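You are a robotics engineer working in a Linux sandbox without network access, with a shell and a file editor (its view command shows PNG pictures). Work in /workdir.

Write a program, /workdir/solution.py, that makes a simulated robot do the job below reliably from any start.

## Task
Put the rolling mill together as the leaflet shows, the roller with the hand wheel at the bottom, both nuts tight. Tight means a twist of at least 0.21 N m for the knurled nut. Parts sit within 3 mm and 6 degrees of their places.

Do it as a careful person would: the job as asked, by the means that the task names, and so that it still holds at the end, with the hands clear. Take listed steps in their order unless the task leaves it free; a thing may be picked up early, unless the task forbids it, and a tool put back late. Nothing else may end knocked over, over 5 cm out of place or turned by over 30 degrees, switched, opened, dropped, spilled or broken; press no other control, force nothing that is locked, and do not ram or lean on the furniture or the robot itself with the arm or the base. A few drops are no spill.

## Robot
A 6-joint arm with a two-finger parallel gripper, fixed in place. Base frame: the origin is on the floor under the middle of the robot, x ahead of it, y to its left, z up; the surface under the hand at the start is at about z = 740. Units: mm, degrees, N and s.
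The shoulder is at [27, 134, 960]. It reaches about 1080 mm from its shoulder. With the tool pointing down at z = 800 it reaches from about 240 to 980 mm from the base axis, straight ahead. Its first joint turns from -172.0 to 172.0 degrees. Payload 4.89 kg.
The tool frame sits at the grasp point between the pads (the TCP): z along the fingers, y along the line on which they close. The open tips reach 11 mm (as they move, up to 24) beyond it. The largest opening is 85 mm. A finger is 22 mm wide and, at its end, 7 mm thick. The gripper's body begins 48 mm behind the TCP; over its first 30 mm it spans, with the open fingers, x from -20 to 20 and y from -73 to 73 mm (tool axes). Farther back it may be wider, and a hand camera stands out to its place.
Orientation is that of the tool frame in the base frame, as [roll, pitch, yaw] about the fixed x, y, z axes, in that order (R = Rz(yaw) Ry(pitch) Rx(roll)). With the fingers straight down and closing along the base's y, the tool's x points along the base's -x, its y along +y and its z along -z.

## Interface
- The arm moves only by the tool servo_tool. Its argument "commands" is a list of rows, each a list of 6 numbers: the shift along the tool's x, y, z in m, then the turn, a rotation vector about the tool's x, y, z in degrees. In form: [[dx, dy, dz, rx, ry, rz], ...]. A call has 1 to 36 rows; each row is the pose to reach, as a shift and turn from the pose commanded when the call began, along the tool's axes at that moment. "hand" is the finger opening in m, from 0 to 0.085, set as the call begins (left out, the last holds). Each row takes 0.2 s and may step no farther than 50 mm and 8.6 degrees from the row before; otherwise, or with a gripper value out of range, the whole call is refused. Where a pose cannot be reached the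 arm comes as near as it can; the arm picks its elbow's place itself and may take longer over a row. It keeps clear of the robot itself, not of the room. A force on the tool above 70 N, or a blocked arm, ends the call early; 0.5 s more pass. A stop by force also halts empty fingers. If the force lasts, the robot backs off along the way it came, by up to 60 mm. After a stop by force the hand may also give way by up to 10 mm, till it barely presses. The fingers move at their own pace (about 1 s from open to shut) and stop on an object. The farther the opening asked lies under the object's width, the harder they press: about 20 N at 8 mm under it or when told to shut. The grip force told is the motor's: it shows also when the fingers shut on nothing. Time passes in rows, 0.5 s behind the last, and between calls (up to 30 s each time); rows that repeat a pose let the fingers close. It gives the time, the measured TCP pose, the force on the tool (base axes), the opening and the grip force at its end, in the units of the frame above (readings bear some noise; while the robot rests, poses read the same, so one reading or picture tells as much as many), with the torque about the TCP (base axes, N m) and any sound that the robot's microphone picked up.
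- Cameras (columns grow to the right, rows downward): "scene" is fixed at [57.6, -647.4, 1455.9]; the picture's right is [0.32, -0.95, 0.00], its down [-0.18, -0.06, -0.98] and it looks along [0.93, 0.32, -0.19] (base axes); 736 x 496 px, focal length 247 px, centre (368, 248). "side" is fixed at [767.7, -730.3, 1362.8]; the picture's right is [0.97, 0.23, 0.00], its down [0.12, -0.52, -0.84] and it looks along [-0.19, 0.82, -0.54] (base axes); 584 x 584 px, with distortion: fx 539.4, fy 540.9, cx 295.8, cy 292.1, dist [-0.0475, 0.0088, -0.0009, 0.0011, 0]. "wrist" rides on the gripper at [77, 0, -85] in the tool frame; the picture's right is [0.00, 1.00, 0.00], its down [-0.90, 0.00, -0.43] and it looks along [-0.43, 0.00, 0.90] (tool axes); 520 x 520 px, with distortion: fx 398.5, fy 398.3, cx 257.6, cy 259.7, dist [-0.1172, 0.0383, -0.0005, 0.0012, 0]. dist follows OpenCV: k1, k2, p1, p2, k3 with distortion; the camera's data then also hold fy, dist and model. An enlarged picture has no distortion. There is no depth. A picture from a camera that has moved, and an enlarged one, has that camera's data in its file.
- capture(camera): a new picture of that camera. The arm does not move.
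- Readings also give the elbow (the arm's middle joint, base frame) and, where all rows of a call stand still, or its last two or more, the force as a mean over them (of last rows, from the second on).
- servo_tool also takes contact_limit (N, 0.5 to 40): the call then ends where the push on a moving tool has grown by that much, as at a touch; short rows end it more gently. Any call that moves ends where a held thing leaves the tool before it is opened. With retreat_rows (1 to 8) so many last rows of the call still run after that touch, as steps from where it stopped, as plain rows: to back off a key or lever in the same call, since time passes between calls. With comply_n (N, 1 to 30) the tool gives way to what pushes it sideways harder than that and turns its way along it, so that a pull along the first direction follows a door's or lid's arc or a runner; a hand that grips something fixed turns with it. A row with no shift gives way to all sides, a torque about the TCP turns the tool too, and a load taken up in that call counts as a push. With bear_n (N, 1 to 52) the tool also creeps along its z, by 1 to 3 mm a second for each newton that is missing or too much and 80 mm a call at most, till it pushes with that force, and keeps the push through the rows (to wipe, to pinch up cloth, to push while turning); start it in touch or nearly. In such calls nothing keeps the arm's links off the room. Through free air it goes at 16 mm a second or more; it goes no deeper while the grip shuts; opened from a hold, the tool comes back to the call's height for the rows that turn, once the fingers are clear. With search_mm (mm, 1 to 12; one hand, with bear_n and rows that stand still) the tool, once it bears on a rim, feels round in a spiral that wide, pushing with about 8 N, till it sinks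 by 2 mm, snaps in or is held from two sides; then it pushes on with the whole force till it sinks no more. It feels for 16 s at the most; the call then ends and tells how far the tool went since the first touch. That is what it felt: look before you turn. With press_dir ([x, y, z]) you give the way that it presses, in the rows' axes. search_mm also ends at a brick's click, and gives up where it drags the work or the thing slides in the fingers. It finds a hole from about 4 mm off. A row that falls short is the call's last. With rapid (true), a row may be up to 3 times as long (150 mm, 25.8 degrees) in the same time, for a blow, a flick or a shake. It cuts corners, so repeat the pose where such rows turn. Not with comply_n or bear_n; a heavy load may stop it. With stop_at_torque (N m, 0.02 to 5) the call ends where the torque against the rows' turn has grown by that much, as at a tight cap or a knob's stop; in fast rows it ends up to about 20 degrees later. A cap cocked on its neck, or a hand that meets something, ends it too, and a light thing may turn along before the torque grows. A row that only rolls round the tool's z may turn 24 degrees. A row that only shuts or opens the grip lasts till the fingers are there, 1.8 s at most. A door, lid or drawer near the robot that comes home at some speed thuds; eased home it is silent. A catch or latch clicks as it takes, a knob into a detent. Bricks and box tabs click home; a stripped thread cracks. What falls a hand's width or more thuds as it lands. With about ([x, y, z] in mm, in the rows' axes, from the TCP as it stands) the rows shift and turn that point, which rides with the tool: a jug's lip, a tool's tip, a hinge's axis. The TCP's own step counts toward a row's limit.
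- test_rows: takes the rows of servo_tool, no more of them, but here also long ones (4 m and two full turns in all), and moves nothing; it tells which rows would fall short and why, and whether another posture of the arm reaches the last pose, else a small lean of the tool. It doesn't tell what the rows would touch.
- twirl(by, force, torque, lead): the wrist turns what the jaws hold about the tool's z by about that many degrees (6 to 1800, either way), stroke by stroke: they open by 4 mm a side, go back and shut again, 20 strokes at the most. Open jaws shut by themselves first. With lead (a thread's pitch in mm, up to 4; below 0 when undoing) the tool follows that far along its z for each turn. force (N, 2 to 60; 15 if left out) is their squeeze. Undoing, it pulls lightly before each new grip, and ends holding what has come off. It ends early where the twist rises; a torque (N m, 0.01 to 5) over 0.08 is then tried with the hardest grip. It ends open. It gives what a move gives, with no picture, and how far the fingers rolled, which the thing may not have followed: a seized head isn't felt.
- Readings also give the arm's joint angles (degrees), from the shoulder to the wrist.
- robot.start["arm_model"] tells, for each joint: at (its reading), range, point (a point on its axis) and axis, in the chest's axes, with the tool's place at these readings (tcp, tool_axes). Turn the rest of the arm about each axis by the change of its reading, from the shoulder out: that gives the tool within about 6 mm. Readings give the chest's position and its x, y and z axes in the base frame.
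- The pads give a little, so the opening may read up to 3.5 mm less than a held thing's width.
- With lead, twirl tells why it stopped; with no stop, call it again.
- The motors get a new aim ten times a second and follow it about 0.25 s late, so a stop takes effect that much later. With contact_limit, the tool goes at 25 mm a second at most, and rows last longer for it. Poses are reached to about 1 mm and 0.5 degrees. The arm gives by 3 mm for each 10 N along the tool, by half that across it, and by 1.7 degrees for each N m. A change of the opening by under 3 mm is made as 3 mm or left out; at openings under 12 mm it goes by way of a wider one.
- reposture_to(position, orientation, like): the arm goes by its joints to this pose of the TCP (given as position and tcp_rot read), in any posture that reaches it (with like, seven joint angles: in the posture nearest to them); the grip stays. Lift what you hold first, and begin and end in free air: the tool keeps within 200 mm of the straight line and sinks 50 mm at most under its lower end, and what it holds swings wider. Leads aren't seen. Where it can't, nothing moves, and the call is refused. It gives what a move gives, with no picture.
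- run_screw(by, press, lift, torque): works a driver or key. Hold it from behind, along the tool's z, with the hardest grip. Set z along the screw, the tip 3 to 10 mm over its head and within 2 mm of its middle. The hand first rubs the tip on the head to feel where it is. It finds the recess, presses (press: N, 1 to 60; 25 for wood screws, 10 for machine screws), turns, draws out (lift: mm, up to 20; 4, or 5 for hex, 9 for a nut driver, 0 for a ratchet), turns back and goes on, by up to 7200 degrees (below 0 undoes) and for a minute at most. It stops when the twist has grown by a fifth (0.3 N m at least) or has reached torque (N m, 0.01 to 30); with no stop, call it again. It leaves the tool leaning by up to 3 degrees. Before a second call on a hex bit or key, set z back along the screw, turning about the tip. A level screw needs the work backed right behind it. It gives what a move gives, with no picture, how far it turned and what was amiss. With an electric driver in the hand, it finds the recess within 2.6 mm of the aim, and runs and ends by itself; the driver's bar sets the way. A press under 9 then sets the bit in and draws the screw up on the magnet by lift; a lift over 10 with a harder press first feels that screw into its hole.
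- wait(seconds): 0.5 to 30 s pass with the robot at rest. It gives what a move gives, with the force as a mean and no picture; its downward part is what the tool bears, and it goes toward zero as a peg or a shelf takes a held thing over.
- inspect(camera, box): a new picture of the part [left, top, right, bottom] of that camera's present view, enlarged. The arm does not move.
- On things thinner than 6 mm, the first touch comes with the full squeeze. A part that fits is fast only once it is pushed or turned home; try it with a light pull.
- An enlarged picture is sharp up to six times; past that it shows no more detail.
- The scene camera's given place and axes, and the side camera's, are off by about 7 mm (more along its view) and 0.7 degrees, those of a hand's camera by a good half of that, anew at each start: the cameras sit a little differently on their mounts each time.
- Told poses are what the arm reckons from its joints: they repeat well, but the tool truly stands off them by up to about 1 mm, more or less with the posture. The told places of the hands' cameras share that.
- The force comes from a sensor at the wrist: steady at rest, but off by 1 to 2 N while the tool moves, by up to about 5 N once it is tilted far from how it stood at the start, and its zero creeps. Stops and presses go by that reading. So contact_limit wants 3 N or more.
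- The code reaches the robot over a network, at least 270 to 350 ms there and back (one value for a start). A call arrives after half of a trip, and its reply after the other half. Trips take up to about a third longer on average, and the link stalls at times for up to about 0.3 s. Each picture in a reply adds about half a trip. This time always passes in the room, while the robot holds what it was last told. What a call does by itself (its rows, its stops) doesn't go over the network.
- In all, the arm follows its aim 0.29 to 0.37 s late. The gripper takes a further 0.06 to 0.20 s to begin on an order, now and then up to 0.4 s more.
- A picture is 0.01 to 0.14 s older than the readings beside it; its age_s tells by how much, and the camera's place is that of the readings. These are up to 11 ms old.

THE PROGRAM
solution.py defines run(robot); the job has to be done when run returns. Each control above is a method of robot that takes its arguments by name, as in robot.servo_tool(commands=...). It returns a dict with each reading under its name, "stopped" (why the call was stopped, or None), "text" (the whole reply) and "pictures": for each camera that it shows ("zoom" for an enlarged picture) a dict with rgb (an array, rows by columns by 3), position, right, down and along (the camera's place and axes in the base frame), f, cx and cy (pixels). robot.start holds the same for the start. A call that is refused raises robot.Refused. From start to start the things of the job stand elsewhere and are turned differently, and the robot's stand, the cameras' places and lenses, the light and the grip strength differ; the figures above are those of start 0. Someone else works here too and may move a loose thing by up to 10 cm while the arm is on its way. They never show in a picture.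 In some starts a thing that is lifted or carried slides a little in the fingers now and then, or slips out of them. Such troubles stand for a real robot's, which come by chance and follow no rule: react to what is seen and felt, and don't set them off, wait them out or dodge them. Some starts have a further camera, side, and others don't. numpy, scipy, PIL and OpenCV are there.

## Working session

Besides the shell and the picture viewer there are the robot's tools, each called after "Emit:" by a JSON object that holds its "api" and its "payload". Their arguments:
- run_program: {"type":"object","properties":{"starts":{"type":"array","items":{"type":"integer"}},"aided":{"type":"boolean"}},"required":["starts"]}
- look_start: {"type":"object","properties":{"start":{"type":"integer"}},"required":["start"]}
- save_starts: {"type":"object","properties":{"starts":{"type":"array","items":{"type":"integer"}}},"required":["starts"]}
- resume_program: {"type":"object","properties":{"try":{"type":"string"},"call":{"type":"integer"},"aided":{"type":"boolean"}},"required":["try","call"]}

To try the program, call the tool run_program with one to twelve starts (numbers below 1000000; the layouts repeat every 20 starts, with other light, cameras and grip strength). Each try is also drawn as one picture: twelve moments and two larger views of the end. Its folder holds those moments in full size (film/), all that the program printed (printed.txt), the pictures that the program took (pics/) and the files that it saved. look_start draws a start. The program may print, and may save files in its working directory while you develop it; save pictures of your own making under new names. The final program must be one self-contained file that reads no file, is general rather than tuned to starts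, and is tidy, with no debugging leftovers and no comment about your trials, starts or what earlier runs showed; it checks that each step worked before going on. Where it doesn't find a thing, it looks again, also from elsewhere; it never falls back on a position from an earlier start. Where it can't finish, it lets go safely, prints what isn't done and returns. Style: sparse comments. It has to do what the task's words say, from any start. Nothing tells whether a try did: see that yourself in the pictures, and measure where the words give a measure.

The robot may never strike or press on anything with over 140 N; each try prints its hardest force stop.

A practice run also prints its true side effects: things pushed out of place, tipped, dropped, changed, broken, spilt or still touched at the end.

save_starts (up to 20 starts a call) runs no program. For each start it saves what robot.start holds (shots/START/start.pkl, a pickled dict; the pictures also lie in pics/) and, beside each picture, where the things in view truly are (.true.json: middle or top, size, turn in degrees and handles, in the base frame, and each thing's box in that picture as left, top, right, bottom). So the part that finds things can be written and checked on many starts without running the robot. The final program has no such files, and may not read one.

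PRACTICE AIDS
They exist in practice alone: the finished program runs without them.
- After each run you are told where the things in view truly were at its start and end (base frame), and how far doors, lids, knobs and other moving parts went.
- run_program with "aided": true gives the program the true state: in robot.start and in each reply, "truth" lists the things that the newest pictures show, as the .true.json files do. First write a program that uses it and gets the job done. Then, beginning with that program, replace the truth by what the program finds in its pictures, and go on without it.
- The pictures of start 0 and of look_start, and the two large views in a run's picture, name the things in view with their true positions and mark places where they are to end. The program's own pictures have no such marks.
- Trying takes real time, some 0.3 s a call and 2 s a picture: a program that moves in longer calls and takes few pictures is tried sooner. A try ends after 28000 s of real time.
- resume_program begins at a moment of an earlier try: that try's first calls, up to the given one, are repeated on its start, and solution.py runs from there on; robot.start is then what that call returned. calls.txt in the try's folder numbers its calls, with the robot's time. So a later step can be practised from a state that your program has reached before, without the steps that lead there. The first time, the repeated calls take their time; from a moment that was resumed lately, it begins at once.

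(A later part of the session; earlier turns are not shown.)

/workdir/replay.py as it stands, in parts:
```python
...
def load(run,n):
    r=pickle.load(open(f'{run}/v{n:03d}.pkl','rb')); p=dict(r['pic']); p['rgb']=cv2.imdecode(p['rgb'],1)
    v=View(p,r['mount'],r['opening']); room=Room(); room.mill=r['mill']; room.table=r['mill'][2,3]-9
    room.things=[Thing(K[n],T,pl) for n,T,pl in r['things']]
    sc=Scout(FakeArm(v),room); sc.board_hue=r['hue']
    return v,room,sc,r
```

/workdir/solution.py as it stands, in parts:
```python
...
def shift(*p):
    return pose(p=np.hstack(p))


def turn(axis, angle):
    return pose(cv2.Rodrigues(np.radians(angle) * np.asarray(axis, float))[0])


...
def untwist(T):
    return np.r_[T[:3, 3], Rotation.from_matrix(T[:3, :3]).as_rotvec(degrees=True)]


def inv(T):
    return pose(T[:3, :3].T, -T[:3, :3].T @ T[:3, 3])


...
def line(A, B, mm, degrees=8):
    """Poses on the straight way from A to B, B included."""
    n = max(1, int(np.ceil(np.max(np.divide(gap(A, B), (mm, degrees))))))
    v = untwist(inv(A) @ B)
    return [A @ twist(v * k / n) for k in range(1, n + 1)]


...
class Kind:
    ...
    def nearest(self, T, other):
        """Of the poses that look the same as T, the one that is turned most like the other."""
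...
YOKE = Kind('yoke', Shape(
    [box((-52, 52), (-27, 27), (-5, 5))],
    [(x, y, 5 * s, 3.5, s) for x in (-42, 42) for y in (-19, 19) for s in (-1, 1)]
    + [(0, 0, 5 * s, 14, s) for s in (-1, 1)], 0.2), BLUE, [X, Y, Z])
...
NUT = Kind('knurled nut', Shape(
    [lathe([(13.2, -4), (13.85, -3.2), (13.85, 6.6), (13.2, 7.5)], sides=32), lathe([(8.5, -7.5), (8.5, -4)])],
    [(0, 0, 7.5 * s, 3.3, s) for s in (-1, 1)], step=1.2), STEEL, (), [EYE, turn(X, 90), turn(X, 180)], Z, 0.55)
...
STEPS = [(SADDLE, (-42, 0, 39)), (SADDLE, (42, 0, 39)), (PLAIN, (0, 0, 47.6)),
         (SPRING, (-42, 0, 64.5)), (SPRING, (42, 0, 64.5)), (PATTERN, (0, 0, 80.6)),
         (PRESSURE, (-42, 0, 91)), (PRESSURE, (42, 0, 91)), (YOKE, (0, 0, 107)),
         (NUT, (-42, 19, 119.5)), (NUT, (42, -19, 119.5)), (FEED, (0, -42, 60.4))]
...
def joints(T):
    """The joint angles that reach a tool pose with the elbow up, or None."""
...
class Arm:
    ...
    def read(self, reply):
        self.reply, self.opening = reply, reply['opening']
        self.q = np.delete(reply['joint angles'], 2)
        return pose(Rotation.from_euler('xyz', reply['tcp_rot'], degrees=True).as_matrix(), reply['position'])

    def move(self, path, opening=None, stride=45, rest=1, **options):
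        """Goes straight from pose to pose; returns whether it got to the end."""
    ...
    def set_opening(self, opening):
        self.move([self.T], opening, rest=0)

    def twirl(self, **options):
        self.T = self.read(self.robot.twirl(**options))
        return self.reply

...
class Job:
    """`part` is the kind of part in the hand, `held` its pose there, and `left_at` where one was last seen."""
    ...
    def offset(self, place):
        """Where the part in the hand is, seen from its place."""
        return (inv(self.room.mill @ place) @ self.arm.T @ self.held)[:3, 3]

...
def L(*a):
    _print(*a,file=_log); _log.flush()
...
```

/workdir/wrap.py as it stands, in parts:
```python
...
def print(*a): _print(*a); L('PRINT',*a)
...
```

```bash
cd /workdir && cat wrap.py mock.py replay.py lg.sh build.sh mk.sh; ls src
```

```text
# ---- development logging
import pickle, time, traceback
_log=open('log.txt','w'); _S={'robot':None,'n':0,'views':{}, 'job':None,'t0':time.time()}
np.set_printoptions(precision=2,suppress=True,linewidth=200)
def L(*a):
    _print(*a,file=_log); _log.flush()
_print=print
def print(*a): _print(*a); L('PRINT',*a)
class _Robot:
    def __init__(s,r): s._r=r; s.start=r.start; s.Refused=r.Refused
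    def __getattr__(s,n):
        f=getattr(s._r,n)
        def call(**k):
            r=f(**k); _S['n']+=1; _S['reply']=r
            if n!='inspect':
                o={a:(round(b,4) if isinstance(b,float) else b) for a,b in k.items() if a!='commands'}
                extra={a:b for a,b in r.items() if a not in ('time','position','tcp_rot','contact_force','mean force','torque','opening','grasp_force','joint angles','elbow','chest position','chest axes','stopped','text','pictures','truth')}
                L(f"  [{_S['n']}] {n} {len(k.get('commands',[]))} {o} t={r['time']:.0f} p={r['position']} F={r['contact_force']} op={r['opening']} g={r['grasp_force']}",('STOP '+str(r['stopped'])[:130]) if r['stopped'] else '', extra or '')
            return r
        return call
def _draw(view,items,name):
    im=np.clip(255*(view.rgb[:,:,::-1]/255.)**(1/1.3),0,255).astype(np.uint8).copy()
    for shape,T,bl in items:
        m=Matches(view,shape,T,0.8,bl)
        if not m.count: continue
        for (u,v),w,o in zip(view.project(apply(T,m.p)),m.weight,m.offset):
            cv2.circle(im,(int(u*16),int(v*16)),12,(0,255,0) if w>0.2 and abs(o)<max(0.35,0.8*m.mm) else (255,0,255),-1,cv2.LINE_AA,4)
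    cv2.imwrite(name+'.jpg',im)
_look=Arm.look
def look(s,*a,**k):
    v=_look(s,*a,**k); v.n=_S['n']; v.fits={}; v.all=[]; _flush(); _S['view']=v
    j=_S['job']; p=dict(_S['reply']['pictures']['zoom']); p['rgb']=cv2.imencode('.png',p['rgb'])[1]
    v.rec=dict(pic=p,mount=s.mount,opening=s.opening,things=[(t.kind.name,t.T,t.place) for t in j.room.things],mill=j.room.mill,held=j.held,part=j.part and j.part.name,truth=_S['reply'].get('truth'),hue=j.scout.board_hue,args=a,table=j.room.table,q=s.q)
    pickle.dump(v.rec,open(f'v{v.n:03d}.pkl','wb'))
    return v
Arm.look=look
def _flush():
    v=_S.get('view')
    if v is not None: _draw(v,[f[1:] for f in v.fits.values()],f'o{v.n:03d}')
_fit=fit
def fit(shape,T,views,reaches=(4,2.5,1.5,.8,.6),slack=(30,)*6,blockers=(),anchor=None):
    T,s=_fit(shape,T,views,reaches,slack,blockers,anchor); v=views[0]; v.all.append((shape,T,s))
    if s>v.fits.get(id(shape),(0,))[0]: v.fits[id(shape)]=(s,shape,T,blockers)
    return T,s
_names={id(k.shape):k.name for k in globals().copy().values() if isinstance(k,Kind)}
def _shares():
    v=_S['view']; return f'v{v.n} '+' '.join(f'{_names[i]}={f[0]:.2f}' for i,f in v.fits.items())
def _rel(T): return untwist(inv(_S['job'].room.mill)@T)
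def _hook(cls,name,after):
    f=getattr(cls,name)
    def g(s,*a,**k):
        try: r=f(s,*a,**k)
        except Trouble as e:
            L(f'{name}: TROUBLE {e}',_shares()); raise
        L(f'{name}:',*after(s,r,*a,**k)); return r
    setattr(cls,name,g)
def _sits(s,r,k,p):
    fs=[(T,sh) for shape,T,sh in _S['view'].all if shape is k.shape]; G=s.room.mill@p
    return r,k.name,untwist(inv(G)@k.nearest(fs[0][0],G)),f'{fs[0][1]:.2f}','rivals',' '.join(f'{(inv(G)@T)[2,3]:.0f}:{sh:.2f}' for T,sh in fs[1:]),_shares(),f"real {time.time()-_S['t0']:.0f}"
_hook(Scout,'calibrate',lambda s,r,v:(r,untwist(s.arm.mount),_shares()))
_hook(Scout,'refit_mill',lambda s,r,*a:(r,untwist(s.room.mill),_shares()))
_hook(Scout,'find_leaflet',lambda s,r:(_rel(s.room.things[-1].T),s.board_hue,_shares()))
_hook(Scout,'identify',lambda s,r,k,at,sp:(r,_rel(shift(at))[:3],_shares()))
_hook(Scout,'search_mill',lambda s,r,k:(k.name,s.room.lacks(k)))
_hook(Scout,'survey',lambda s,r,k,near=None:([f'\n    {t.kind.name} {_rel(t.T)[:3]} tilt {angle(t.kind.nearest(t.T,EYE)[:3,2],Z):.0f}' for t in s.room.loose() if t.kind in k] if near is not None or len(k)>1 else []))
_hook(Scout,'refresh',lambda s,r,t:(r,_rel(t.T),_shares()))
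_hook(Scout,'sits',_sits)
_hook(Job,'approach',lambda s,r,k,g:(k.name,'direct' if r[1].fitting else f'rest {untwist(r[1].rest)[3:]}',f'w={r[1].grip.width} open={r[1].opening} cost={r[1].grip.cost} lean={lean_of(r[1].tool(r[0])):.0f}'))
_hook(Job,'take',lambda s,r,*a:(untwist(s.held),))
_hook(Job,'sight_part',lambda s,r,v:(r,untwist(s.held),_shares()))
_hook(Job,'aim',lambda s,r,p,h:(_rel(s.arm.T@s.held),))
_hook(Job,'lower',lambda s,r,p,e:(f'end {e:.1f} got {r:.1f}',))
_hook(Job,'set_down',lambda s,r:(_rel(s.room.things[-1].T),))
_init=Job.__init__
def init(s,r): _init(s,r); _S['job']=s
Job.__init__=init
_run=run
def run(robot):
    try: _run(_Robot(robot))
    except Exception: L(traceback.format_exc()); _print(traceback.format_exc()[-300:])
    _flush()
"""Crude offline stand-in for the robot, to exercise code paths."""
import sys, os, pickle, json, numpy as np, cv2, time
import core as C
from core import *
COL={FRAME:(25,70,125),YOKE:(25,70,125),SADDLE:(170,125,40),SPRING:(170,35,25),PRESSURE:(35,34,34),PLAIN:(175,170,160),PATTERN:(190,150,50),
     FEED:(190,184,172),NUT:(195,190,178),BOARD:(125,115,92),LEAFLET:(215,205,185),CRADLE:(70,65,55),RISER:(70,65,55)}
TBL=Shape([box((-3000,3000),(-3000,3000),(-50,0))],step=1000)
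def render(cam,f,c,items,rng,n=520):
    depth=np.full((n,n),np.inf,np.float32); img=np.zeros((n,n,3),np.float32); light=unit(np.array([.35,.5,.8]))
    for shape,T,col,holes in items:
        M=inv(T)@cam; ends=list(shape.first[1:])+[len(shape.planes)]
        for V,a,b in zip(shape.pieces,shape.first,ends):
            q=apply(inv(M),V)
            if q[:,2].max()<5: continue
            if q[:,2].min()<5: x0=y0=0; x1=y1=n
            else:
                uv=q[:,:2]/q[:,2:]*f+c; x0,y0=np.clip(np.floor(uv.min(0)),0,n).astype(int); x1,y1=np.clip(np.ceil(uv.max(0))+1,0,n).astype(int)
            if x1<=x0 or y1<=y0: continue
            u,v=np.meshgrid(np.arange(x0,x1),np.arange(y0,y1))
            R=(np.stack([(u-c[0])/f,(v-c[1])/f,np.ones_like(u)],-1)@M[:3,:3].T).astype(np.float32); P=shape.planes[a:b].astype(np.float32)
            h=(P[:,:3]@M[:3,3]+P[:,3]).astype(np.float32); r=R@P[:,:3].T
            with np.errstate(all='ignore'): t=-h/r
            te=np.where(r<0,t,-1e9); k=te.argmax(-1); en=te.max(-1); lv=np.where(r>=0,t,1e9).min(-1)
            ok=(en<lv)&(en>1)&(en<depth[y0:y1,x0:x1])
            sh=(0.62+0.42*(P[:,:3]@T[:3,:3].T@light))[k]
            for x,y,rr in holes:
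                p=M[:3,3]+R*en[...,None]; sh=np.where(np.hypot(p[...,0]-x,p[...,1]-y)<rr,0.15,sh)
            depth[y0:y1,x0:x1][ok]=en[ok]; img[y0:y1,x0:x1][ok]=sh[ok][:,None]*np.array(col,np.float32)
    return np.clip(cv2.GaussianBlur(img,(0,0),0.7)+rng.normal(0,1.5,img.shape),0,255).astype(np.uint8)
HOLES={YOKE:[(x,y,3.5) for x in(-42,42) for y in(-19,19)]+[(0,0,14)],FEED:[(-18,0,3.1),(18,0,3.1)],NUT:[(0,0,3.3)]}
class Refused(Exception): pass
class Mock:
    Refused=Refused
    def __init__(s,seed,slip=0.0,move=0.0,slide=0.0,rec='runs/008_start3/v030.pkl',shot=3):
        s.rng=np.random.default_rng(seed); s.slip,s.mv,s.slide=slip,move,slide
        r=pickle.load(open(rec,'rb')); K={k.name:k for k in vars(C).values() if isinstance(k,Kind)}
        s.things=[Thing(K[n],T.copy()) for n,T,_ in r['things']]; s.F=r['mill']; s.table=s.F[2,3]-9
        s.start=pickle.load(open(f'shots/{shot}/start.pkl','rb'))
        s.T=pose(Rotation.from_euler('xyz',s.start['tcp_rot'],degrees=True).as_matrix(),s.start['position'])
        s.op=s.asked=85.2; s.held=None; s.t=0; s.placed=set(); s.nut=None; s.events=[]
    def reply(s,stopped=None,**k):
        q=joints(s.T); q=s.q if q is None else q; s.q=q
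        return dict(time=s.t,position=list(s.T[:3,3].round(1)),tcp_rot=list(Rotation.from_matrix(s.T[:3,:3]).as_euler('xyz',degrees=True)),contact_force=[0,0,0],torque=[0,0,0],
                    opening=s.op,grasp_force=0,stopped=stopped,text='',**{'joint angles':list(np.insert(q,2,0))},**k)
    def room(s,*skip):
        r=Room(); r.table=s.table; r.things=[t for t in s.things if t not in skip]; return r
    def fall(s,th,tumble):
        k=th.kind
        for kk,p in STEPS:
            G=s.F@shift(p); d=(inv(G)@th.T)[:3,3]
            if kk is k and np.hypot(*d[:2])<1.3 and -3<d[2]<ENTRY[k]+4 and k.gap(th.T,G)[1]<4:
                th.T=k.nearest(G,th.T)
                if k is NUT: th.T=shift(min(d[2],7)*Z)@th.T
                return
        T=th.T
        if tumble: T=shift(*s.rng.normal(0,12,2),0)@pose(Rotation.random(random_state=s.rng).as_matrix(),T[:3,3])
        T=levelled(k,T)[0]; r=s.room(th)
        while r.clearance(k.shape,T,1)<0: T=shift(2*Z)@T
        while (c:=r.clearance(k.shape,T,30))>0.1: T=shift(-c*Z)@T
        th.T=T; s.events.append(f'{k.name} lies at {apply(inv(s.F),T[:3,3]).round()}')
    def servo_tool(s,commands,hand=None,contact_limit=None):
        if not 1<=len(commands)<=36: raise Refused('rows')
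        prev=EYE
        for c in commands:
            M=twist(np.array(c)*[1000,1000,1000,1,1,1]); g=gap(prev,M); prev=M
            if g[0]>50 or g[1]>8.6: raise Refused(f'step {g}')
        s.t+=1+0.2*len(commands)
        if hand is not None:
            if not 0<=hand<=0.085: raise Refused('hand')
            s.asked=hand*1000
            if s.held and s.asked>s.op: th=s.held[0]; s.held=None; s.fall(th,False)
            if not s.held:
                was,s.op=s.op,s.asked+0.2
                for th in s.things:
                    if th.kind.colour and th.kind is not FRAME and s.asked<was:
                        w=fingertip(s.asked+14); P=apply(s.T,box(np.arange(-10,11,2),np.arange(-was/2,was/2,0.2),np.arange(w-30,w,1.5)))
                        ins=th.kind.shape.distance(apply(inv(th.T),P))<0
                        if ins.any():
                            y=apply(inv(s.T),P[ins])[:,1]
                            if np.ptp(y)>s.asked: s.op=np.ptp(y); s.held=th,shift(0,-(y.max()+y.min())/2,0)@inv(s.T)@th.T
        T0=s.T
        for c in commands:
            T=T0@twist(np.array(c)*[1000,1000,1000,1,1,1])
            if joints(T) is None: s.events.append('OUT OF REACH')
            th=s.held and s.held[0]; r=s.room(th); hit=r.room_for(T,s.op,1)<-0.5
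            if th:
                P=T@s.held[1]; at=[(inv(s.F@shift(p))@P)[:3,3] for kk,p in STEPS if kk is th.kind]; at=[d for d in at if np.hypot(*d[:2])<1.2]
                hit|=(at[0][2]<(6.6 if th.kind is NUT else -0.6) and T[2,3]<s.T[2,3]) if at else r.clearance(th.kind.shape,P,1)<min(-0.6,r.clearance(th.kind.shape,th.T,1)-0.2)
            if hit:
                if not contact_limit: s.events.append(f'COLLISION at {apply(inv(s.F),T[:3,3]).round()}')
                return s.reply('force')
            d=gap(s.T,T)[0]; s.T=T
            if th:
                th.T=T@s.held[1]
                if d>8 and s.rng.random()<s.slide*d/250:
                    s.held=th,shift(s.rng.normal(0,1.5),0,abs(s.rng.normal(0,2)))@turn(Y,s.rng.normal(0,4))@s.held[1]; th.T=T@s.held[1]; s.events.append('slide')
                if d>8 and s.rng.random()<s.slip*d/250:
                    s.held=None; s.op=s.asked; s.events.append('slip'); s.fall(th,True); return s.reply('the held thing left the tool')
        if not s.held and len(commands)>8 and s.rng.random()<s.mv:
            c=[t for t in s.things if t.kind in(SADDLE,SPRING,PRESSURE,NUT) and np.hypot(*(t.at-s.F[:3,3])[:2])>70]
            if c:
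                th=min(c,key=lambda t:gap(t.T,s.T)[0]); T=shift(*s.rng.uniform(-70,70,2),12)@th.T
                if gap(th.T,s.T)[0]<120 and s.room(th).clearance(th.kind.shape,T,10)>=10: th.T=T; s.events.append('moved'); s.fall(th,False)
        return s.reply()
    def twirl(s,by,force,torque,lead):
        s.held=None; s.op=41.3; s.t+=60; s.T=s.T@turn(Z,s.rng.uniform(-20,20))
        th=min((t for t in s.things if t.kind is NUT),key=lambda t:gap(t.T,s.T)[0]); h=apply(inv(s.F),th.at)[2]-119.5; d=min(h,2.9)
        th.T=shift(-d*Z)@th.T
        return s.reply('the twist at the wrist rose to the torque asked for' if h<2.9 else None,**{'fingers rolled':d*360})
    def inspect(s,camera,box):
        l,t,r,b=box; L=s.start['pictures']['wrist']; cam=s.T@CAMERA
        xy=(np.array([l+r,t+b])/2-[L['cx'],L['cy']])/L['f']; f=L['f']*520/(r-l); c=260-xy*f
        items=[(TBL,shift(0,0,s.table),(190,150,90),())]+[(t.kind.shape,t.T,COL[t.kind],HOLES.get(t.kind,())) for t in s.things]+[(hand_shape(round(s.op,1),False),s.T,(60,58,52),())]
        return dict(pictures=dict(zoom=dict(rgb=render(cam,f,c-.5,items,s.rng),f=f,cx=c[0],cy=c[1],position=cam[:3,3],right=cam[:3,0],down=cam[:3,1],along=cam[:3,2])))
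if __name__=='__main__':
    seed=int(sys.argv[1]); m=Mock(seed,*map(float,sys.argv[2:5])); os.makedirs(f'tmp/mock{seed}',exist_ok=True); src=open('solution.py').read(); os.chdir(f'tmp/mock{seed}'); os.system('rm -f *')
    C.open=open; exec(src[src.index('# ---- development logging'):],vars(C)); t=time.time(); C.run(m)
    print(m.events); print('robot',m.t,'real',time.time()-t)
    print([round(min(k.gap(t.T,m.F@shift(p))[0] for t in m.things if t.kind is k),1) for k,p in STEPS])
from dev import *
import core as C
K={k.name:k for k in vars(C).values() if isinstance(k,Kind)}
class FakeArm:
    def __init__(s,v): s.v=v
    def look(s,*a): return s.v
def load(run,n):
    r=pickle.load(open(f'{run}/v{n:03d}.pkl','rb')); p=dict(r['pic']); p['rgb']=cv2.imdecode(p['rgb'],1)
    v=View(p,r['mount'],r['opening']); room=Room(); room.mill=r['mill']; room.table=r['mill'][2,3]-9
    room.things=[Thing(K[n],T,pl) for n,T,pl in r['things']]
    sc=Scout(FakeArm(v),room); sc.board_hue=r['hue']
    return v,room,sc,r
#!/bin/bash
# lg.sh run from-regex nlines [calls]
sed -n "/$2/,\$p" runs/$1/log.txt | sed -E 's/\{"joints allow.*//; s/; the commanded pose.*//; s/the force on the tool changed by as much as was asked/touch/; s/  +/ /g; s/servo_tool //' | if [ -z "$4" ]; then grep -v -E '^ \[.*g=[0-9.]+ ?$'; else cat; fi | grep -v -E '^(refit_mill: True|survey:$)' | head -$3 | cut -c1-170
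#!/bin/bash
cd /workdir; cat src/[a-y]_*.py > core.py
#!/bin/bash
cd /workdir; ./build.sh; cat core.py wrap.py > solution.py; python3 -c "import core"
a_geom.py
b_models.py
c_vision.py
d_search.py
e_arm.py
f_room.py
g_scout.py
h_grips.py
i_job.py
```

```bash
cd /workdir && for s in 121 130 124 122 123; do echo "== $s"; grep -E 'twirl' runs/009_start$s/log.txt | sed -E 's/\{"joints allow[^}]*, /{/' | cut -c1-420 | head -7; done; python3 - <<'E'
import pickle
for s in (0,1,2):
    d=pickle.load(open(f'shots/{s}/start.pkl','rb')); print(list(d.keys())); print(d.get('text','')[:600])
E
```

```text
== 121
  [499] twirl 0 {'by': 1800, 'force': 20, 'torque': 0.33, 'lead': 1} t=1046 p=[589.4, 196.9, 893.3] F=[-0.1, 0.4, 0.0] op=41.6 g=0.1  {'fingers rolled': 1040.0, 'strokes': 7}
  [501] twirl 0 {'by': 1800, 'force': 20, 'torque': 0.33, 'lead': 1} t=1110 p=[589.8, 196.4, 890.0] F=[0.0, 0.4, 0.3] op=41.6 g=0.0  {'fingers rolled': 900.0, 'strokes': 6}
  [503] twirl 0 {'by': 1800, 'force': 20, 'torque': 0.33, 'lead': 1} t=1187 p=[590.2, 196.1, 889.6] F=[0.1, 0.4, 0.5] op=41.6 g=0.0  {'fingers rolled': 650.0, 'strokes': 8}
  [505] twirl 0 {'by': 1800, 'force': 20, 'torque': 0.33, 'lead': 1} t=1267 p=[589.8, 197.2, 887.7] F=[-0.6, 0.9, 0.8] op=41.6 g=0.0  {'fingers rolled': 906.0, 'strokes': 7}
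  [507] twirl 0 {'by': 1800, 'force': 20, 'torque': 0.33, 'lead': 1} t=1337 p=[590.1, 196.9, 888.8] F=[-0.9, 0.7, 0.6] op=42.0 g=0.1  {'fingers rolled': 790.0, 'strokes': 7}
== 130
  [221] twirl 0 {'by': 1800, 'force': 20, 'torque': 0.33, 'lead': 1} t=545 p=[695.1, 161.3, 892.5] F=[-0.2, 1.0, 0.4] op=41.7 g=0.0  {'fingers rolled': 1050.0, 'strokes': 7}
  [223] twirl 0 {'by': 1800, 'force': 20, 'torque': 0.33, 'lead': 1} t=610 p=[696.0, 161.3, 890.8] F=[-0.3, 1.0, 1.0] op=41.7 g=0.0  {'fingers rolled': 900.0, 'strokes': 6}
  [225] twirl 0 {'by': 1800, 'force': 20, 'torque': 0.33, 'lead': 1} t=680 p=[695.3, 161.6, 889.5] F=[-0.4, 0.7, 0.6] op=41.3 g=0.1  {'fingers rolled': 721.0, 'strokes': 7}
  [227] twirl 0 {'by': 1800, 'force': 20, 'torque': 0.33, 'lead': 1} t=748 p=[695.7, 161.3, 888.7] F=[-0.5, 0.9, 1.1] op=42.5 g=0.1  {'fingers rolled': 597.0, 'strokes': 6}
  [229] twirl 0 {'by': 1800, 'force': 20, 'torque': 0.33, 'lead': 1} t=819 p=[695.8, 161.0, 888.8] F=[-0.3, 1.2, 0.7] op=41.7 g=0.1  {'fingers rolled': 567.0, 'strokes': 8}
== 124
  [226] twirl 0 {'by': 1800, 'force': 20, 'torque': 0.33, 'lead': 1} t=524 p=[590.1, 196.8, 892.7] F=[-0.3, -0.2, 1.0] op=42.0 g=0.1  {'fingers rolled': 1040.0, 'strokes': 7}
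  [228] twirl 0 {'by': 1800, 'force': 20, 'torque': 0.33, 'lead': 1} t=588 p=[590.1, 196.7, 890.9] F=[-0.8, -0.3, 1.5] op=42.0 g=0.1  {'fingers rolled': 910.0, 'strokes': 6}
  [230] twirl 0 {'by': 1800, 'force': 20, 'torque': 0.33, 'lead': 1} t=668 p=[590.2, 196.7, 890.2] F=[-0.2, -0.4, 1.0] op=41.6 g=0.2 STOP the twist at the wrist rose to the torque asked for {'fingers rolled': 697.0, 'strokes': 8}
  [248] twirl 0 {'by': 1800, 'force': 20, 'torque': 0.33, 'lead': 1} t=765 p=[622.8, 110.4, 892.8] F=[0.0, -0.2, 0.5] op=41.6 g=0.0  {'fingers rolled': 1050.0, 'strokes': 7}
  [250] twirl 0 {'by': 1800, 'force': 20, 'torque': 0.33, 'lead': 1} t=829 p=[622.5, 109.9, 891.1] F=[-0.7, 0.0, 0.6] op=41.6 g=0.1  {'fingers rolled': 900.0, 'strokes': 6}
  [252] twirl 0 {'by': 1800, 'force': 20, 'torque': 0.33, 'lead': 1} t=895 p=[623.1, 110.8, 889.8] F=[0.1, -0.4, 0.6] op=41.6 g=0.1  {'fingers rolled': 551.0, 'strokes': 7}
  [254] twirl 0 {'by': 1800, 'force': 20, 'torque': 0.33, 'lead': 1} t=936 p=[622.8, 109.9, 888.9] F=[-0.4, -0.2, 0.8] op=41.1 g=0.0 STOP the twist at the wrist rose to the torque asked for {'fingers rolled': 307.0, 'strokes': 5}
== 122
  [241] twirl 0 {'by': 1800, 'force': 20, 'torque': 0.33, 'lead': 1} t=560 p=[655.4, -27.9, 893.0] F=[-0.6, -0.1, 0.1] op=41.6 g=0.0  {'fingers rolled': 1070.0, 'strokes': 7}
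  [243] twirl 0 {'by': 1800, 'force': 20, 'torque': 0.33, 'lead': 1} t=626 p=[655.8, -28.1, 889.4] F=[-0.3, -0.1, 0.0] op=41.6 g=0.1  {'fingers rolled': 900.0, 'strokes': 6}
  [245] twirl 0 {'by': 1800, 'force': 20, 'torque': 0.33, 'lead': 1} t=688 p=[655.6, -28.4, 888.4] F=[-0.2, -0.2, 0.2] op=41.6 g=0.0  {'fingers rolled': 720.0, 'strokes': 6}
  [247] twirl 0 {'by': 1800, 'force': 20, 'torque': 0.33, 'lead': 1} t=763 p=[656.4, -28.2, 887.3] F=[-0.2, 0.1, 0.3] op=41.6 g=0.1  {'fingers rolled': 900.0, 'strokes': 6}
  [249] twirl 0 {'by': 1800, 'force': 20, 'torque': 0.33, 'lead': 1} t=814 p=[655.3, -28.3, 888.2] F=[-0.3, -0.1, 0.1] op=41.6 g=0.0 STOP the twist at the wrist rose to the torque asked for {'fingers rolled': 239.0, 'strokes': 5}
== 123
  [213] twirl 0 {'by': 1800, 'force': 20, 'torque': 0.33, 'lead': 1} t=505 p=[624.7, 161.3, 893.2] F=[0.3, 0.6, 0.4] op=41.7 g=0.0  {'fingers rolled': 1050.0, 'strokes': 7}
  [215] twirl 0 {'by': 1800, 'force': 20, 'torque': 0.33, 'lead': 1} t=571 p=[624.9, 161.4, 890.7] F=[0.0, 0.0, 0.5] op=41.3 g=0.0  {'fingers rolled': 900.0, 'strokes': 6}
  [217] twirl 0 {'by': 1800, 'force': 20, 'torque': 0.33, 'lead': 1} t=608 p=[625.1, 161.3, 889.5] F=[0.1, 0.3, 0.0] op=41.3 g=0.1 STOP the twist at the wrist rose to the torque asked for {'fingers rolled': 199.0, 'strokes': 4}
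  [233] twirl 0 {'by': 1800, 'force': 20, 'torque': 0.33, 'lead': 1} t=706 p=[657.9, 75.0, 893.7] F=[0.2, 0.3, 0.4] op=41.3 g=0.0  {'fingers rolled': 1060.0, 'strokes': 7}
  [235] twirl 0 {'by': 1800, 'force': 20, 'torque': 0.33, 'lead': 1} t=773 p=[657.5, 74.8, 890.4] F=[0.0, 0.6, 0.4] op=41.3 g=0.0  {'fingers rolled': 900.0, 'strokes': 6}
  [237] twirl 0 {'by': 1800, 'force': 20, 'torque': 0.33, 'lead': 1} t=810 p=[657.3, 74.8, 890.2] F=[-0.2, 0.7, 0.2] op=41.3 g=0.0 STOP the twist at the wrist rose to the torque asked for {'fingers rolled': 199.0, 'strokes': 4}
['stopped', 'text', 'time', 'position', 'tcp_rot', 'contact_force', 'torque', 'opening', 'grasp_force', 'joint angles', 'elbow', 'chest position', 'chest axes', 'pictures', 'arm_model']
time: 0.0
position: [383.3, 218.1, 1075.7]
tcp_rot: [180.0, 0.1, -180.0]
contact_force: [0.0, 0.0, 0.0]
torque: [0.0, 0.0, 0.0]
opening: 85.2
grasp_force: 0.1
joint angles: [13.9, -16.8, 0.0, 114.0, 97.3, 90.0, 13.9]
elbow: [-61.1, -23.0, 1367.1]
chest position: [0.1, 0.0, 960.1]
chest axes: [[1.0, 0.0, 0.0], [0.0, 1.0, 0.0], [0.0, 0.0, 1.0]]
['stopped', 'text', 'time', 'position', 'tcp_rot', 'contact_force', 'torque', 'opening', 'grasp_force', 'joint angles', 'elbow', 'chest position', 'chest axes', 'pictures', 'arm_model']
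time: 0.0
position: [505.6, 171.4, 1091.5]
tcp_rot: [-180.0, 0.1, -179.9]
contact_force: [0.0, 0.0, 0.0]
torque: [0.0, 0.0, 0.0]
opening: 85.2
grasp_force: 0.1
joint angles: [4.8, -4.1, 0.0, 101.5, 97.4, 90.0, 4.7]
elbow: [28.9, 4.0, 1384.0]
chest position: [-0.1, -0.0, 959.9]
chest axes: [[1.0, 0.0, 0.0], [0.0, 1.0, 0.0], [0.0, 0.0, 1.0]]
['stopped', 'text', 'time', 'position', 'tcp_rot', 'contact_force', 'torque', 'opening', 'grasp_force', 'joint angles', 'elbow', 'chest position', 'chest axes', 'pictures', 'arm_model']
time: 0.0
position: [561.1, 71.5, 1007.1]
tcp_rot: [-180.0, -0.1, -179.9]
contact_force: [0.0, 0.0, 0.0]
torque: [0.0, 0.0, 0.0]
opening: 85.2
grasp_force: 0.0
joint angles: [-7.3, 2.8, 0.0, 107.4, 110.1, 90.0, -7.3]
elbow: [81.1, 4.1, 1383.9]
chest position: [-0.1, -0.1, 960.1]
chest axes: [[1.0, 0.0004, 0.0], [-0.0004, 1.0, 0.0], [0.0, 0.0, 1.0]]
```

```bash
cd /workdir && ls runs | tail -30; ls runs/009_start121 | grep -v -E '^(v|o)[0-9]' ; grep -n -i twirl runs/009_start121/calls.txt | head -12 | cut -c1-300; cat runs/009_start121/printed.txt | head -20
```

```text
004_start1
005_start1
006_start102
006_start111
007_start100
007_start101
007_start103
007_start104
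007_start105
007_start106
007_start107
007_start108
007_start109
007_start110
007_start111
007_start112
008_start0
008_start3
009_start120
009_start121
009_start122
009_start123
009_start124
009_start125
009_start126
009_start127
009_start128
009_start129
009_start130
009_start131
calls.txt
film
film.png
log.txt
pics
printed.txt
solution.py
499:499 1046.3 s twirl
501:501 1110.4 s twirl
503:503 1187.2 s twirl
505:505 1267.1 s twirl
507:507 1337.0 s twirl
Starting the step anew: the spring block could not be turned upright.
Starting the step anew: the spring block could not be turned upright.
Starting the step anew: the spring block could not be turned upright.
Starting the step anew: the spring block could not be turned upright.
Starting the step anew: the spring block could not be turned upright.
Starting the step anew: the fingers did not get hold of the spring block.
Starting the step anew: the knurled nut is no longer where it was.
Starting the step anew: the knurled nut is no longer where it was.
Starting the step anew: the hand could not line up with the knurled nut.
Starting the step anew: the knurled nut has slid too far in the fingers.
Starting the step anew: the hand could not line up with the knurled nut.
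Starting the step anew: the knurled nut has slid too far in the fingers.
Stopped: the knurled nut could not be fitted. Not fitted: knurled nut, knurled nut, feed table.
```

```bash
cd /workdir && cat > exp_nut.py <<'E'

def _tq(r): return r['torque'][2]
def screw(self, place):
    arm, start, height, sunk = self.arm, self.arm.T, max(self.offset(place)[2], 0), 0
    L('grip', arm.reply['grasp_force'], 'height', height)
    for _ in range(2):
        reply = arm.twirl(by=1800, force=20, torque=0.24, lead=1)
        sunk = min(sunk + reply['fingers rolled'] / 360, height)
        arm.move([shift(-sunk * Z) @ NUT.nearest(start, arm.T)], stride=3, contact_limit=10)
    L('MARK', _S['n'])
    base = shift(-height * Z) @ start
    q5 = joints(base)[5]
    base = base @ turn(Z, 0)
    seated = 0
    for stroke in range(6):
        arm.move([base @ turn(Z, -50)], 38)
        zero = _tq(arm.reply)
        arm.set_opening(0)
        out = [f'stroke {stroke} zero {zero:.3f} op {arm.opening} g {arm.reply["grasp_force"]}:']
        for a in range(-50, 51, 10):
            arm.move([base @ turn(Z, a)], rest=2)
            t = _tq(arm.reply) - zero
            out.append(f'{t:.3f}')
            if abs(t) > 0.5: break
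        L('PROFILE', *out, 'F', arm.reply['contact_force'])
        print('PROFILE', *out)
        if abs(t) > 0.15: seated += 1
        if seated >= 2 or abs(t) > 0.5: break
    out = []
    for k in range(3):
        r = arm.robot.wait(seconds=1); out.append(f'{_tq(r) - zero:.3f}')
    print('HOLD', *out)
    arm.set_opening(38)
    arm.move([base @ turn(Z, -30)], 38)
    zero = _tq(arm.reply)
    arm.set_opening(0)
    ok = arm.move(line(arm.T, base @ turn(Z, 30), 10, 2), stop_at_torque=0.23, rest=2)
    print('STOP_AT', ok, arm.reply['stopped'], f'{_tq(arm.reply) - zero:.3f}', untwist(inv(base) @ arm.T)[5].round(1))
    arm.set_opening(38)
    for tq in (0.22, 0.27):
        r = arm.twirl(by=200, force=60, torque=tq, lead=0.01)
        print('TWIRL', tq, r['stopped'], r['fingers rolled'], r['strokes'])
    arm.move([base @ turn(Z, 30)], 38)
    zero = _tq(arm.reply)
    arm.set_opening(0)
    out = []
    for a in list(range(29, 20, -1)) + list(range(20, -41, -5)):
        arm.move([base @ turn(Z, a)], rest=2)
        out.append(f'{_tq(arm.reply) - zero:.3f}')
    print('UNDO', *out)
    self.tight = True
Job.screw = screw
STEPS[:] = [STEPS[8], STEPS[9]]
E
./mk.sh && cat exp_nut.py >> solution.py && python3 -c "
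import ast;ast.parse(open('solution.py').read())"
```

```text
(no output)
```

```bash
cd /workdir && sed -i '$d' exp_nut.py && cat >> exp_nut.py <<'E'
_step = Job.step
def step(self, kind, place):
    if kind is YOKE or (kind is NUT and place[0, 3] < 0): _step(self, kind, place)
Job.step = step
E
./mk.sh && cat exp_nut.py >> solution.py && python3 -c "
import ast;ast.parse(open('solution.py').read())"
```

```text
(no output)
```

Emit:
{"api": "run_program", "payload": {"starts": [121,130,125,131]}}

```text
start 121: the program ran to its end; ended at 495 s after 175 calls; force stops 0; side effects: none; picture: runs/010_start121/film.png
truly, at the start (base frame, mm): bronze saddle middle [797.0, -110.0, 758.0], turned 50.0 degrees; bronze saddle middle [677.0, 258.0, 749.0], turned 63.0 degrees; spring block middle [565.0, 32.0, 765.0], turned -146.0 degrees; spring block middle [864.0, 81.0, 750.0], turned -174.0 degrees; pressure block middle [606.0, -36.0, 759.0], turned 46.0 degrees; pressure block middle [820.0, -17.0, 759.0], turned -173.0 degrees; plain roller middle [505.0, 333.0, 780.0], turned -136.0 degrees; pattern roller middle [436.0, 281.0, 780.0], turned -135.0 degrees; mill yoke middle [390.0, 206.0, 764.0], turned -45.0 degrees; feed table middle [723.0, -98.0, 763.0], turned -45.0 degrees; knurled nut middle [692.0, -31.0, 756.0], turned -8.0 degrees; knurled nut middle [695.0, -145.0, 756.0], turned -85.0 degrees; mill frame middle [599.0, 146.0, 808.0], turned -45.0 degrees; beige job board middle [574.0, 122.0, 760.0], turned -45.0 degrees
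truly, at the end (base frame, mm): bronze saddle middle [798.0, -111.0, 758.0], turned 50.0 degrees; bronze saddle middle [677.0, 258.0, 749.0], turned 63.0 degrees; spring block middle [566.0, 30.0, 765.0], turned -146.0 degrees; spring block middle [864.0, 81.0, 750.0], turned -174.0 degrees; pressure block middle [607.0, -38.0, 759.0], turned 46.0 degrees; pressure block middle [821.0, -19.0, 759.0], turned -173.0 degrees; plain roller middle [506.0, 331.0, 780.0], turned -136.0 degrees; pattern roller middle [437.0, 279.0, 780.0], turned -135.0 degrees; mill yoke middle [607.0, 151.0, 856.0], turned -46.0 degrees; feed table middle [724.0, -99.0, 763.0], turned -45.0 degrees; knurled nut middle [592.0, 195.0, 868.0], turned 53.0 degrees; knurled nut middle [696.0, -147.0, 756.0], turned -85.0 degrees; mill frame middle [601.0, 144.0, 808.0], turned -45.0 degrees; beige job board middle [575.0, 120.0, 760.0], turned -45.0 degrees; rolling mill leaflet middle [801.0, 324.0, 873.0], turned -46.0 degrees
PROFILE stroke 0 zero 0.000 op 27.3 g 19.7: -0.010 -0.010 0.050 0.040 -0.060 0.010 0.010 0.000 0.030 0.000 0.040
PROFILE stroke 1 zero 0.000 op 27.5 g 19.8: -0.030 0.040 -0.020 0.040 0.050 0.050 0.040 0.010 0.010 0.040 0.020
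PROFILE stroke 2 zero 0.000 op 27.9 g 20.0: -0.020 0.020 0.020 0.030 0.060 0.050 0.000 0.000 0.030 0.050 0.020
PROFILE stroke 3 zero 0.000 op 27.9 g 20.0: 0.000 0.060 0.020 0.050 0.050 0.040 0.030 0.040 0.040 0.000 0.030
PROFILE stroke 4 zero -0.010 op 27.9 g 20.4: 0.020 0.040 0.050 0.040 0.040 0.020 0.030 0.090 0.140 0.160 0.160
PROFILE stroke 5 zero 0.000 op 27.5 g 19.4: 0.090 0.160 0.030 0.230 0.130 0.050 0.220 0.120 0.010 0.240 0.150
HOLD 0.090 0.090 0.060
STOP_AT False stopped in row 6: the torque grew by the amount asked; the commanded pose is now the measured one -0.100 -21.2
TWIRL 0.22 the twist at the wrist rose to the torque asked for 171.0 4
TWIRL 0.27 None 200.0 3
UNDO -0.150 -0.120 -0.140 -0.170 -0.140 -0.140 -0.150 -0.160 -0.090 -0.120 -0.060 -0.030 -0.240 -0.200 -0.100 -0.120 -0.060 -0.060 -0.040 -0.050 -0.050 -0.040
The mill is put together and both nuts are tight.

start 130: the program ran to its end; ended at 516 s after 181 calls; force stops 0; side effects: none; picture: runs/010_start130/film.png
truly, at the start (base frame, mm): bronze saddle middle [565.0, 95.0, 758.0], turned -8.0 degrees; bronze saddle middle [871.0, 141.0, 749.0], turned -140.0 degrees; spring block middle [687.0, -16.0, 765.0], turned -136.0 degrees; spring block middle [800.0, 201.0, 761.0], turned -15.0 degrees; pressure block middle [713.0, -165.0, 755.0], turned -40.0 degrees; pressure block middle [757.0, 264.0, 750.0], turned -100.0 degrees; plain roller middle [611.0, 297.0, 780.0], turned -136.0 degrees; pattern roller middle [542.0, 245.0, 780.0], turned -135.0 degrees; mill yoke middle [496.0, 171.0, 764.0], turned -45.0 degrees; feed table middle [829.0, -133.0, 763.0], turned -45.0 degrees; knurled nut middle [646.0, -101.0, 753.0], turned -37.0 degrees; knurled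 nut middle [758.0, -37.0, 756.0], turned -80.0 degrees
truly, at the end (base frame, mm): bronze saddle middle [566.0, 94.0, 758.0], turned -8.0 degrees; bronze saddle middle [871.0, 141.0, 749.0], turned -140.0 degrees; spring block middle [688.0, -17.0, 765.0], turned -136.0 degrees; spring block middle [802.0, 200.0, 761.0], turned -13.0 degrees; pressure block middle [714.0, -166.0, 755.0], turned -42.0 degrees; pressure block middle [757.0, 264.0, 750.0], turned -100.0 degrees; plain roller middle [612.0, 296.0, 780.0], turned -136.0 degrees; pattern roller middle [544.0, 244.0, 780.0], turned -135.0 degrees; mill yoke middle [713.0, 116.0, 856.0], turned -45.0 degrees; feed table middle [830.0, -134.0, 763.0], turned -45.0 degrees; knurled nut middle [646.0, -102.0, 752.0], turned -35.0 degrees; knurled nut middle [697.0, 159.0, 868.0], turned -37.0 degrees; mill frame middle [706.0, 109.0, 808.0], turned -45.0 degrees; beige job board middle [681.0, 85.0, 760.0], turned -45.0 degrees; rolling mill leaflet middle [892.0, 298.0, 873.0], turned -45.0 degrees
PROFILE stroke 0 zero 0.000 op 27.7 g 21.8: 0.000 0.020 -0.010 -0.020 0.010 -0.050 0.030 0.040 0.010 0.030 0.040
PROFILE stroke 1 zero 0.000 op 28.1 g 21.9: 0.010 0.000 0.050 0.050 0.050 0.050 0.040 0.040 0.040 0.030 -0.030
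PROFILE stroke 2 zero 0.010 op 28.1 g 21.5: 0.000 0.030 0.040 0.040 0.030 0.030 0.030 0.030 0.040 0.030 0.040
PROFILE stroke 3 zero 0.020 op 27.7 g 21.6: 0.000 0.030 0.030 0.030 0.030 0.010 0.030 0.030 0.030 0.020 0.020
PROFILE stroke 4 zero 0.000 op 27.3 g 21.6: -0.020 0.040 0.050 0.020 0.030 0.040 0.140 0.240 0.250 0.160 0.030
PROFILE stroke 5 zero 0.020 op 28.1 g 21.9: 0.010 -0.020 0.210 0.140 0.000 0.250 0.160 0.010 0.220 0.120 0.030
HOLD -0.020 -0.030 -0.060
STOP_AT False stopped in row 15: the torque grew by the amount asked; the commanded pose is now the measured one -0.180 -4.4
TWIRL 0.22 the twist at the wrist rose to the torque asked for 0.0 2
TWIRL 0.27 None 200.0 4
UNDO -0.070 -0.080 -0.080 -0.130 -0.190 -0.240 -0.210 -0.260 -0.170 -0.310 -0.210 -0.150 -0.130 -0.070 -0.090 -0.290 -0.180 -0.140 -0.110 -0.070 -0.040 -0.050
The mill is put together and both nuts are tight.

start 125: the program ran to its end; ended at 503 s after 178 calls; force stops 0; side effects: none; picture: runs/010_start125/film.png
truly, at the start (base frame, mm): bronze saddle middle [950.0, -189.0, 756.0], turned 76.0 degrees; bronze saddle middle [809.0, -4.0, 758.0], turned 116.0 degrees; spring block middle [581.0, -91.0, 765.0], turned 90.0 degrees; spring block middle [884.0, -1.0, 765.0], turned -141.0 degrees; pressure block middle [718.0, -103.0, 759.0], turned -124.0 degrees; pressure block middle [871.0, 49.0, 755.0], turned -35.0 degrees; plain roller middle [611.0, 227.0, 780.0], turned -136.0 degrees; pattern roller middle [542.0, 175.0, 780.0], turned -135.0 degrees; mill yoke middle [496.0, 100.0, 764.0], turned -45.0 degrees; feed table middle [829.0, -204.0, 763.0], turned -45.0 degrees; knurled nut middle [728.0, -173.0, 756.0], turned 165.0 degrees; knurled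 nut middle [746.0, -250.0, 756.0], turned 41.0 degrees; mill frame middle [705.0, 40.0, 808.0], turned -45.0 degrees; beige job board middle [680.0, 16.0, 760.0], turned -45.0 degrees; rolling mill leaflet middle [883.0, 235.0, 873.0], turned -44.0 degrees
truly, at the end (base frame, mm): bronze saddle middle [952.0, -191.0, 756.0], turned 75.0 degrees; bronze saddle middle [810.0, -5.0, 758.0], turned 116.0 degrees; spring block middle [581.0, -91.0, 765.0], turned 90.0 degrees; spring block middle [885.0, -2.0, 765.0], turned -141.0 degrees; pressure block middle [719.0, -104.0, 759.0], turned -124.0 degrees; pressure block middle [872.0, 49.0, 755.0], turned -34.0 degrees; plain roller middle [611.0, 226.0, 780.0], turned -136.0 degrees; pattern roller middle [543.0, 174.0, 780.0], turned -135.0 degrees; mill yoke middle [712.0, 47.0, 856.0], turned -45.0 degrees; feed table middle [829.0, -204.0, 763.0], turned -45.0 degrees; knurled nut middle [696.0, 90.0, 868.0], turned -128.0 degrees; knurled nut middle [746.0, -250.0, 756.0], turned 41.0 degrees; mill frame middle [705.0, 40.0, 808.0], turned -45.0 degrees; beige job board middle [681.0, 15.0, 760.0], turned -45.0 degrees; rolling mill leaflet middle [883.0, 235.0, 873.0], turned -44.0 degrees
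PROFILE stroke 0 zero -0.010 op 27.1 g 31.1: -0.020 0.000 -0.030 -0.010 0.040 -0.020 0.020 0.030 0.020 0.020 0.030
PROFILE stroke 1 zero 0.000 op 28.1 g 30.7: -0.010 0.030 0.040 0.020 0.030 0.040 0.030 0.030 -0.010 0.030 0.030
PROFILE stroke 2 zero 0.000 op 28.1 g 30.4: 0.010 0.030 0.030 0.040 0.030 0.040 0.030 0.030 0.030 0.030 0.030
PROFILE stroke 3 zero 0.000 op 28.1 g 30.8: 0.010 -0.010 0.010 0.020 0.010 0.010 0.010 0.020 0.010 0.020 0.020
PROFILE stroke 4 zero 0.000 op 27.1 g 31.2: 0.000 0.010 0.030 0.020 0.030 0.030 0.120 0.240 0.240 0.140 -0.010
PROFILE stroke 5 zero -0.010 op 28.1 g 31.1: -0.040 0.020 0.310 0.200 0.000 0.290 0.220 0.040 0.360 0.170 0.020
HOLD -0.040 -0.050 -0.050
STOP_AT False stopped in row 3: the torque grew by the amount asked; the commanded pose is now the measured one 0.010 -29.8
TWIRL 0.22 the twist at the wrist rose to the torque asked for 0.0 2
TWIRL 0.27 the twist at the wrist rose to the torque asked for 180.0 4
UNDO -0.050 -0.100 -0.140 -0.140 -0.220 -0.230 -0.230 -0.300 -0.290 -0.280 -0.240 -0.080 -0.110 -0.030 -0.030 -0.040 -0.040 -0.030 -0.040 -0.030 -0.030 -0.040
The mill is put together and both nuts are tight.

start 131: the program ran to its end; ended at 476 s after 176 calls; force stops 0; side effects: none; picture: runs/010_start131/film.png
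truly, at the start (base frame, mm): bronze saddle middle [681.0, -59.0, 758.0], turned 139.0 degrees; bronze saddle middle [1030.0, -191.0, 753.0], turned 152.0 degrees; spring block middle [743.0, -265.0, 761.0], turned 123.0 degrees; spring block middle [935.0, 20.0, 750.0], turned 128.0 degrees; pressure block middle [729.0, -217.0, 759.0], turned 99.0 degrees; pressure block middle [827.0, 111.0, 750.0], turned 69.0 degrees; plain roller middle [646.0, 191.0, 780.0], turned -136.0 degrees; pattern roller middle [578.0, 139.0, 780.0], turned -135.0 degrees; mill yoke middle [532.0, 65.0, 764.0], turned -45.0 degrees; feed table middle [864.0, -239.0, 763.0], turned -45.0 degrees; knurled nut middle [784.0, -151.0, 756.0], turned -150.0 degrees; knurled nut middle [781.0, -307.0, 753.0], turned 23.0 degrees; mill frame middle [740.0, 5.0, 808.0], turned -45.0 degrees; beige job board middle [716.0, -20.0, 760.0], turned -45.0 degrees; rolling mill leaflet middle [917.0, 205.0, 873.0], turned -46.0 degrees
truly, at the end (base frame, mm): bronze saddle middle [681.0, -58.0, 758.0], turned 139.0 degrees; bronze saddle middle [1031.0, -191.0, 753.0], turned 150.0 degrees; spring block middle [743.0, -265.0, 761.0], turned 123.0 degrees; spring block middle [935.0, 20.0, 750.0], turned 128.0 degrees; pressure block middle [729.0, -217.0, 759.0], turned 99.0 degrees; pressure block middle [827.0, 111.0, 750.0], turned 69.0 degrees; plain roller middle [646.0, 192.0, 780.0], turned -136.0 degrees; pattern roller middle [578.0, 140.0, 780.0], turned -135.0 degrees; mill yoke middle [747.0, 13.0, 856.0], turned -45.0 degrees; feed table middle [864.0, -239.0, 763.0], turned -45.0 degrees; knurled nut middle [730.0, 55.0, 868.0], turned -98.0 degrees; knurled nut middle [781.0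, -307.0, 752.0], turned 24.0 degrees; mill frame middle [740.0, 5.0, 808.0], turned -44.0 degrees; beige job board middle [716.0, -20.0, 760.0], turned -45.0 degrees; rolling mill leaflet middle [917.0, 205.0, 873.0], turned -46.0 degrees
PROFILE stroke 0 zero -0.020 op 27.6 g 43.9: -0.010 -0.010 0.040 0.050 0.050 0.050 -0.020 0.030 0.030 0.030 0.040
PROFILE stroke 1 zero -0.010 op 27.9 g 43.2: -0.040 0.010 0.010 0.030 0.030 0.020 0.030 0.030 0.030 0.020 0.040
PROFILE stroke 2 zero -0.010 op 27.9 g 43.7: 0.010 0.020 0.030 0.030 0.030 0.040 0.010 0.020 -0.010 0.010 0.040
PROFILE stroke 3 zero 0.000 op 27.2 g 43.6: -0.010 0.010 0.020 0.010 0.010 0.020 0.030 0.020 0.030 0.000 0.020
PROFILE stroke 4 zero -0.010 op 27.6 g 43.5: 0.000 0.020 0.020 0.050 0.190 0.260 0.440 0.490 0.370 0.130 0.450
PROFILE stroke 5 zero -0.010 op 27.6 g 43.8: -0.080 0.430 0.350 0.060 0.330 0.320 0.190 0.360 0.400 0.250 0.310
HOLD 0.220 0.140 0.100
STOP_AT False stopped in row 2: the torque grew by the amount asked; the commanded pose is now the measured one -0.300 -29.2
TWIRL 0.22 the twist at the wrist rose to the torque asked for 0.0 2
TWIRL 0.27 the twist at the wrist rose to the torque asked for 18.0 2
UNDO -0.250 -0.270 -0.210 -0.180 -0.130 -0.180 -0.070 -0.110 -0.060 -0.140 -0.390 -0.320 -0.280 -0.230 -0.200 -0.080 -0.100 -0.050 -0.040 -0.030 -0.030 -0.030
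The mill is put together and both nuts are tight.
```

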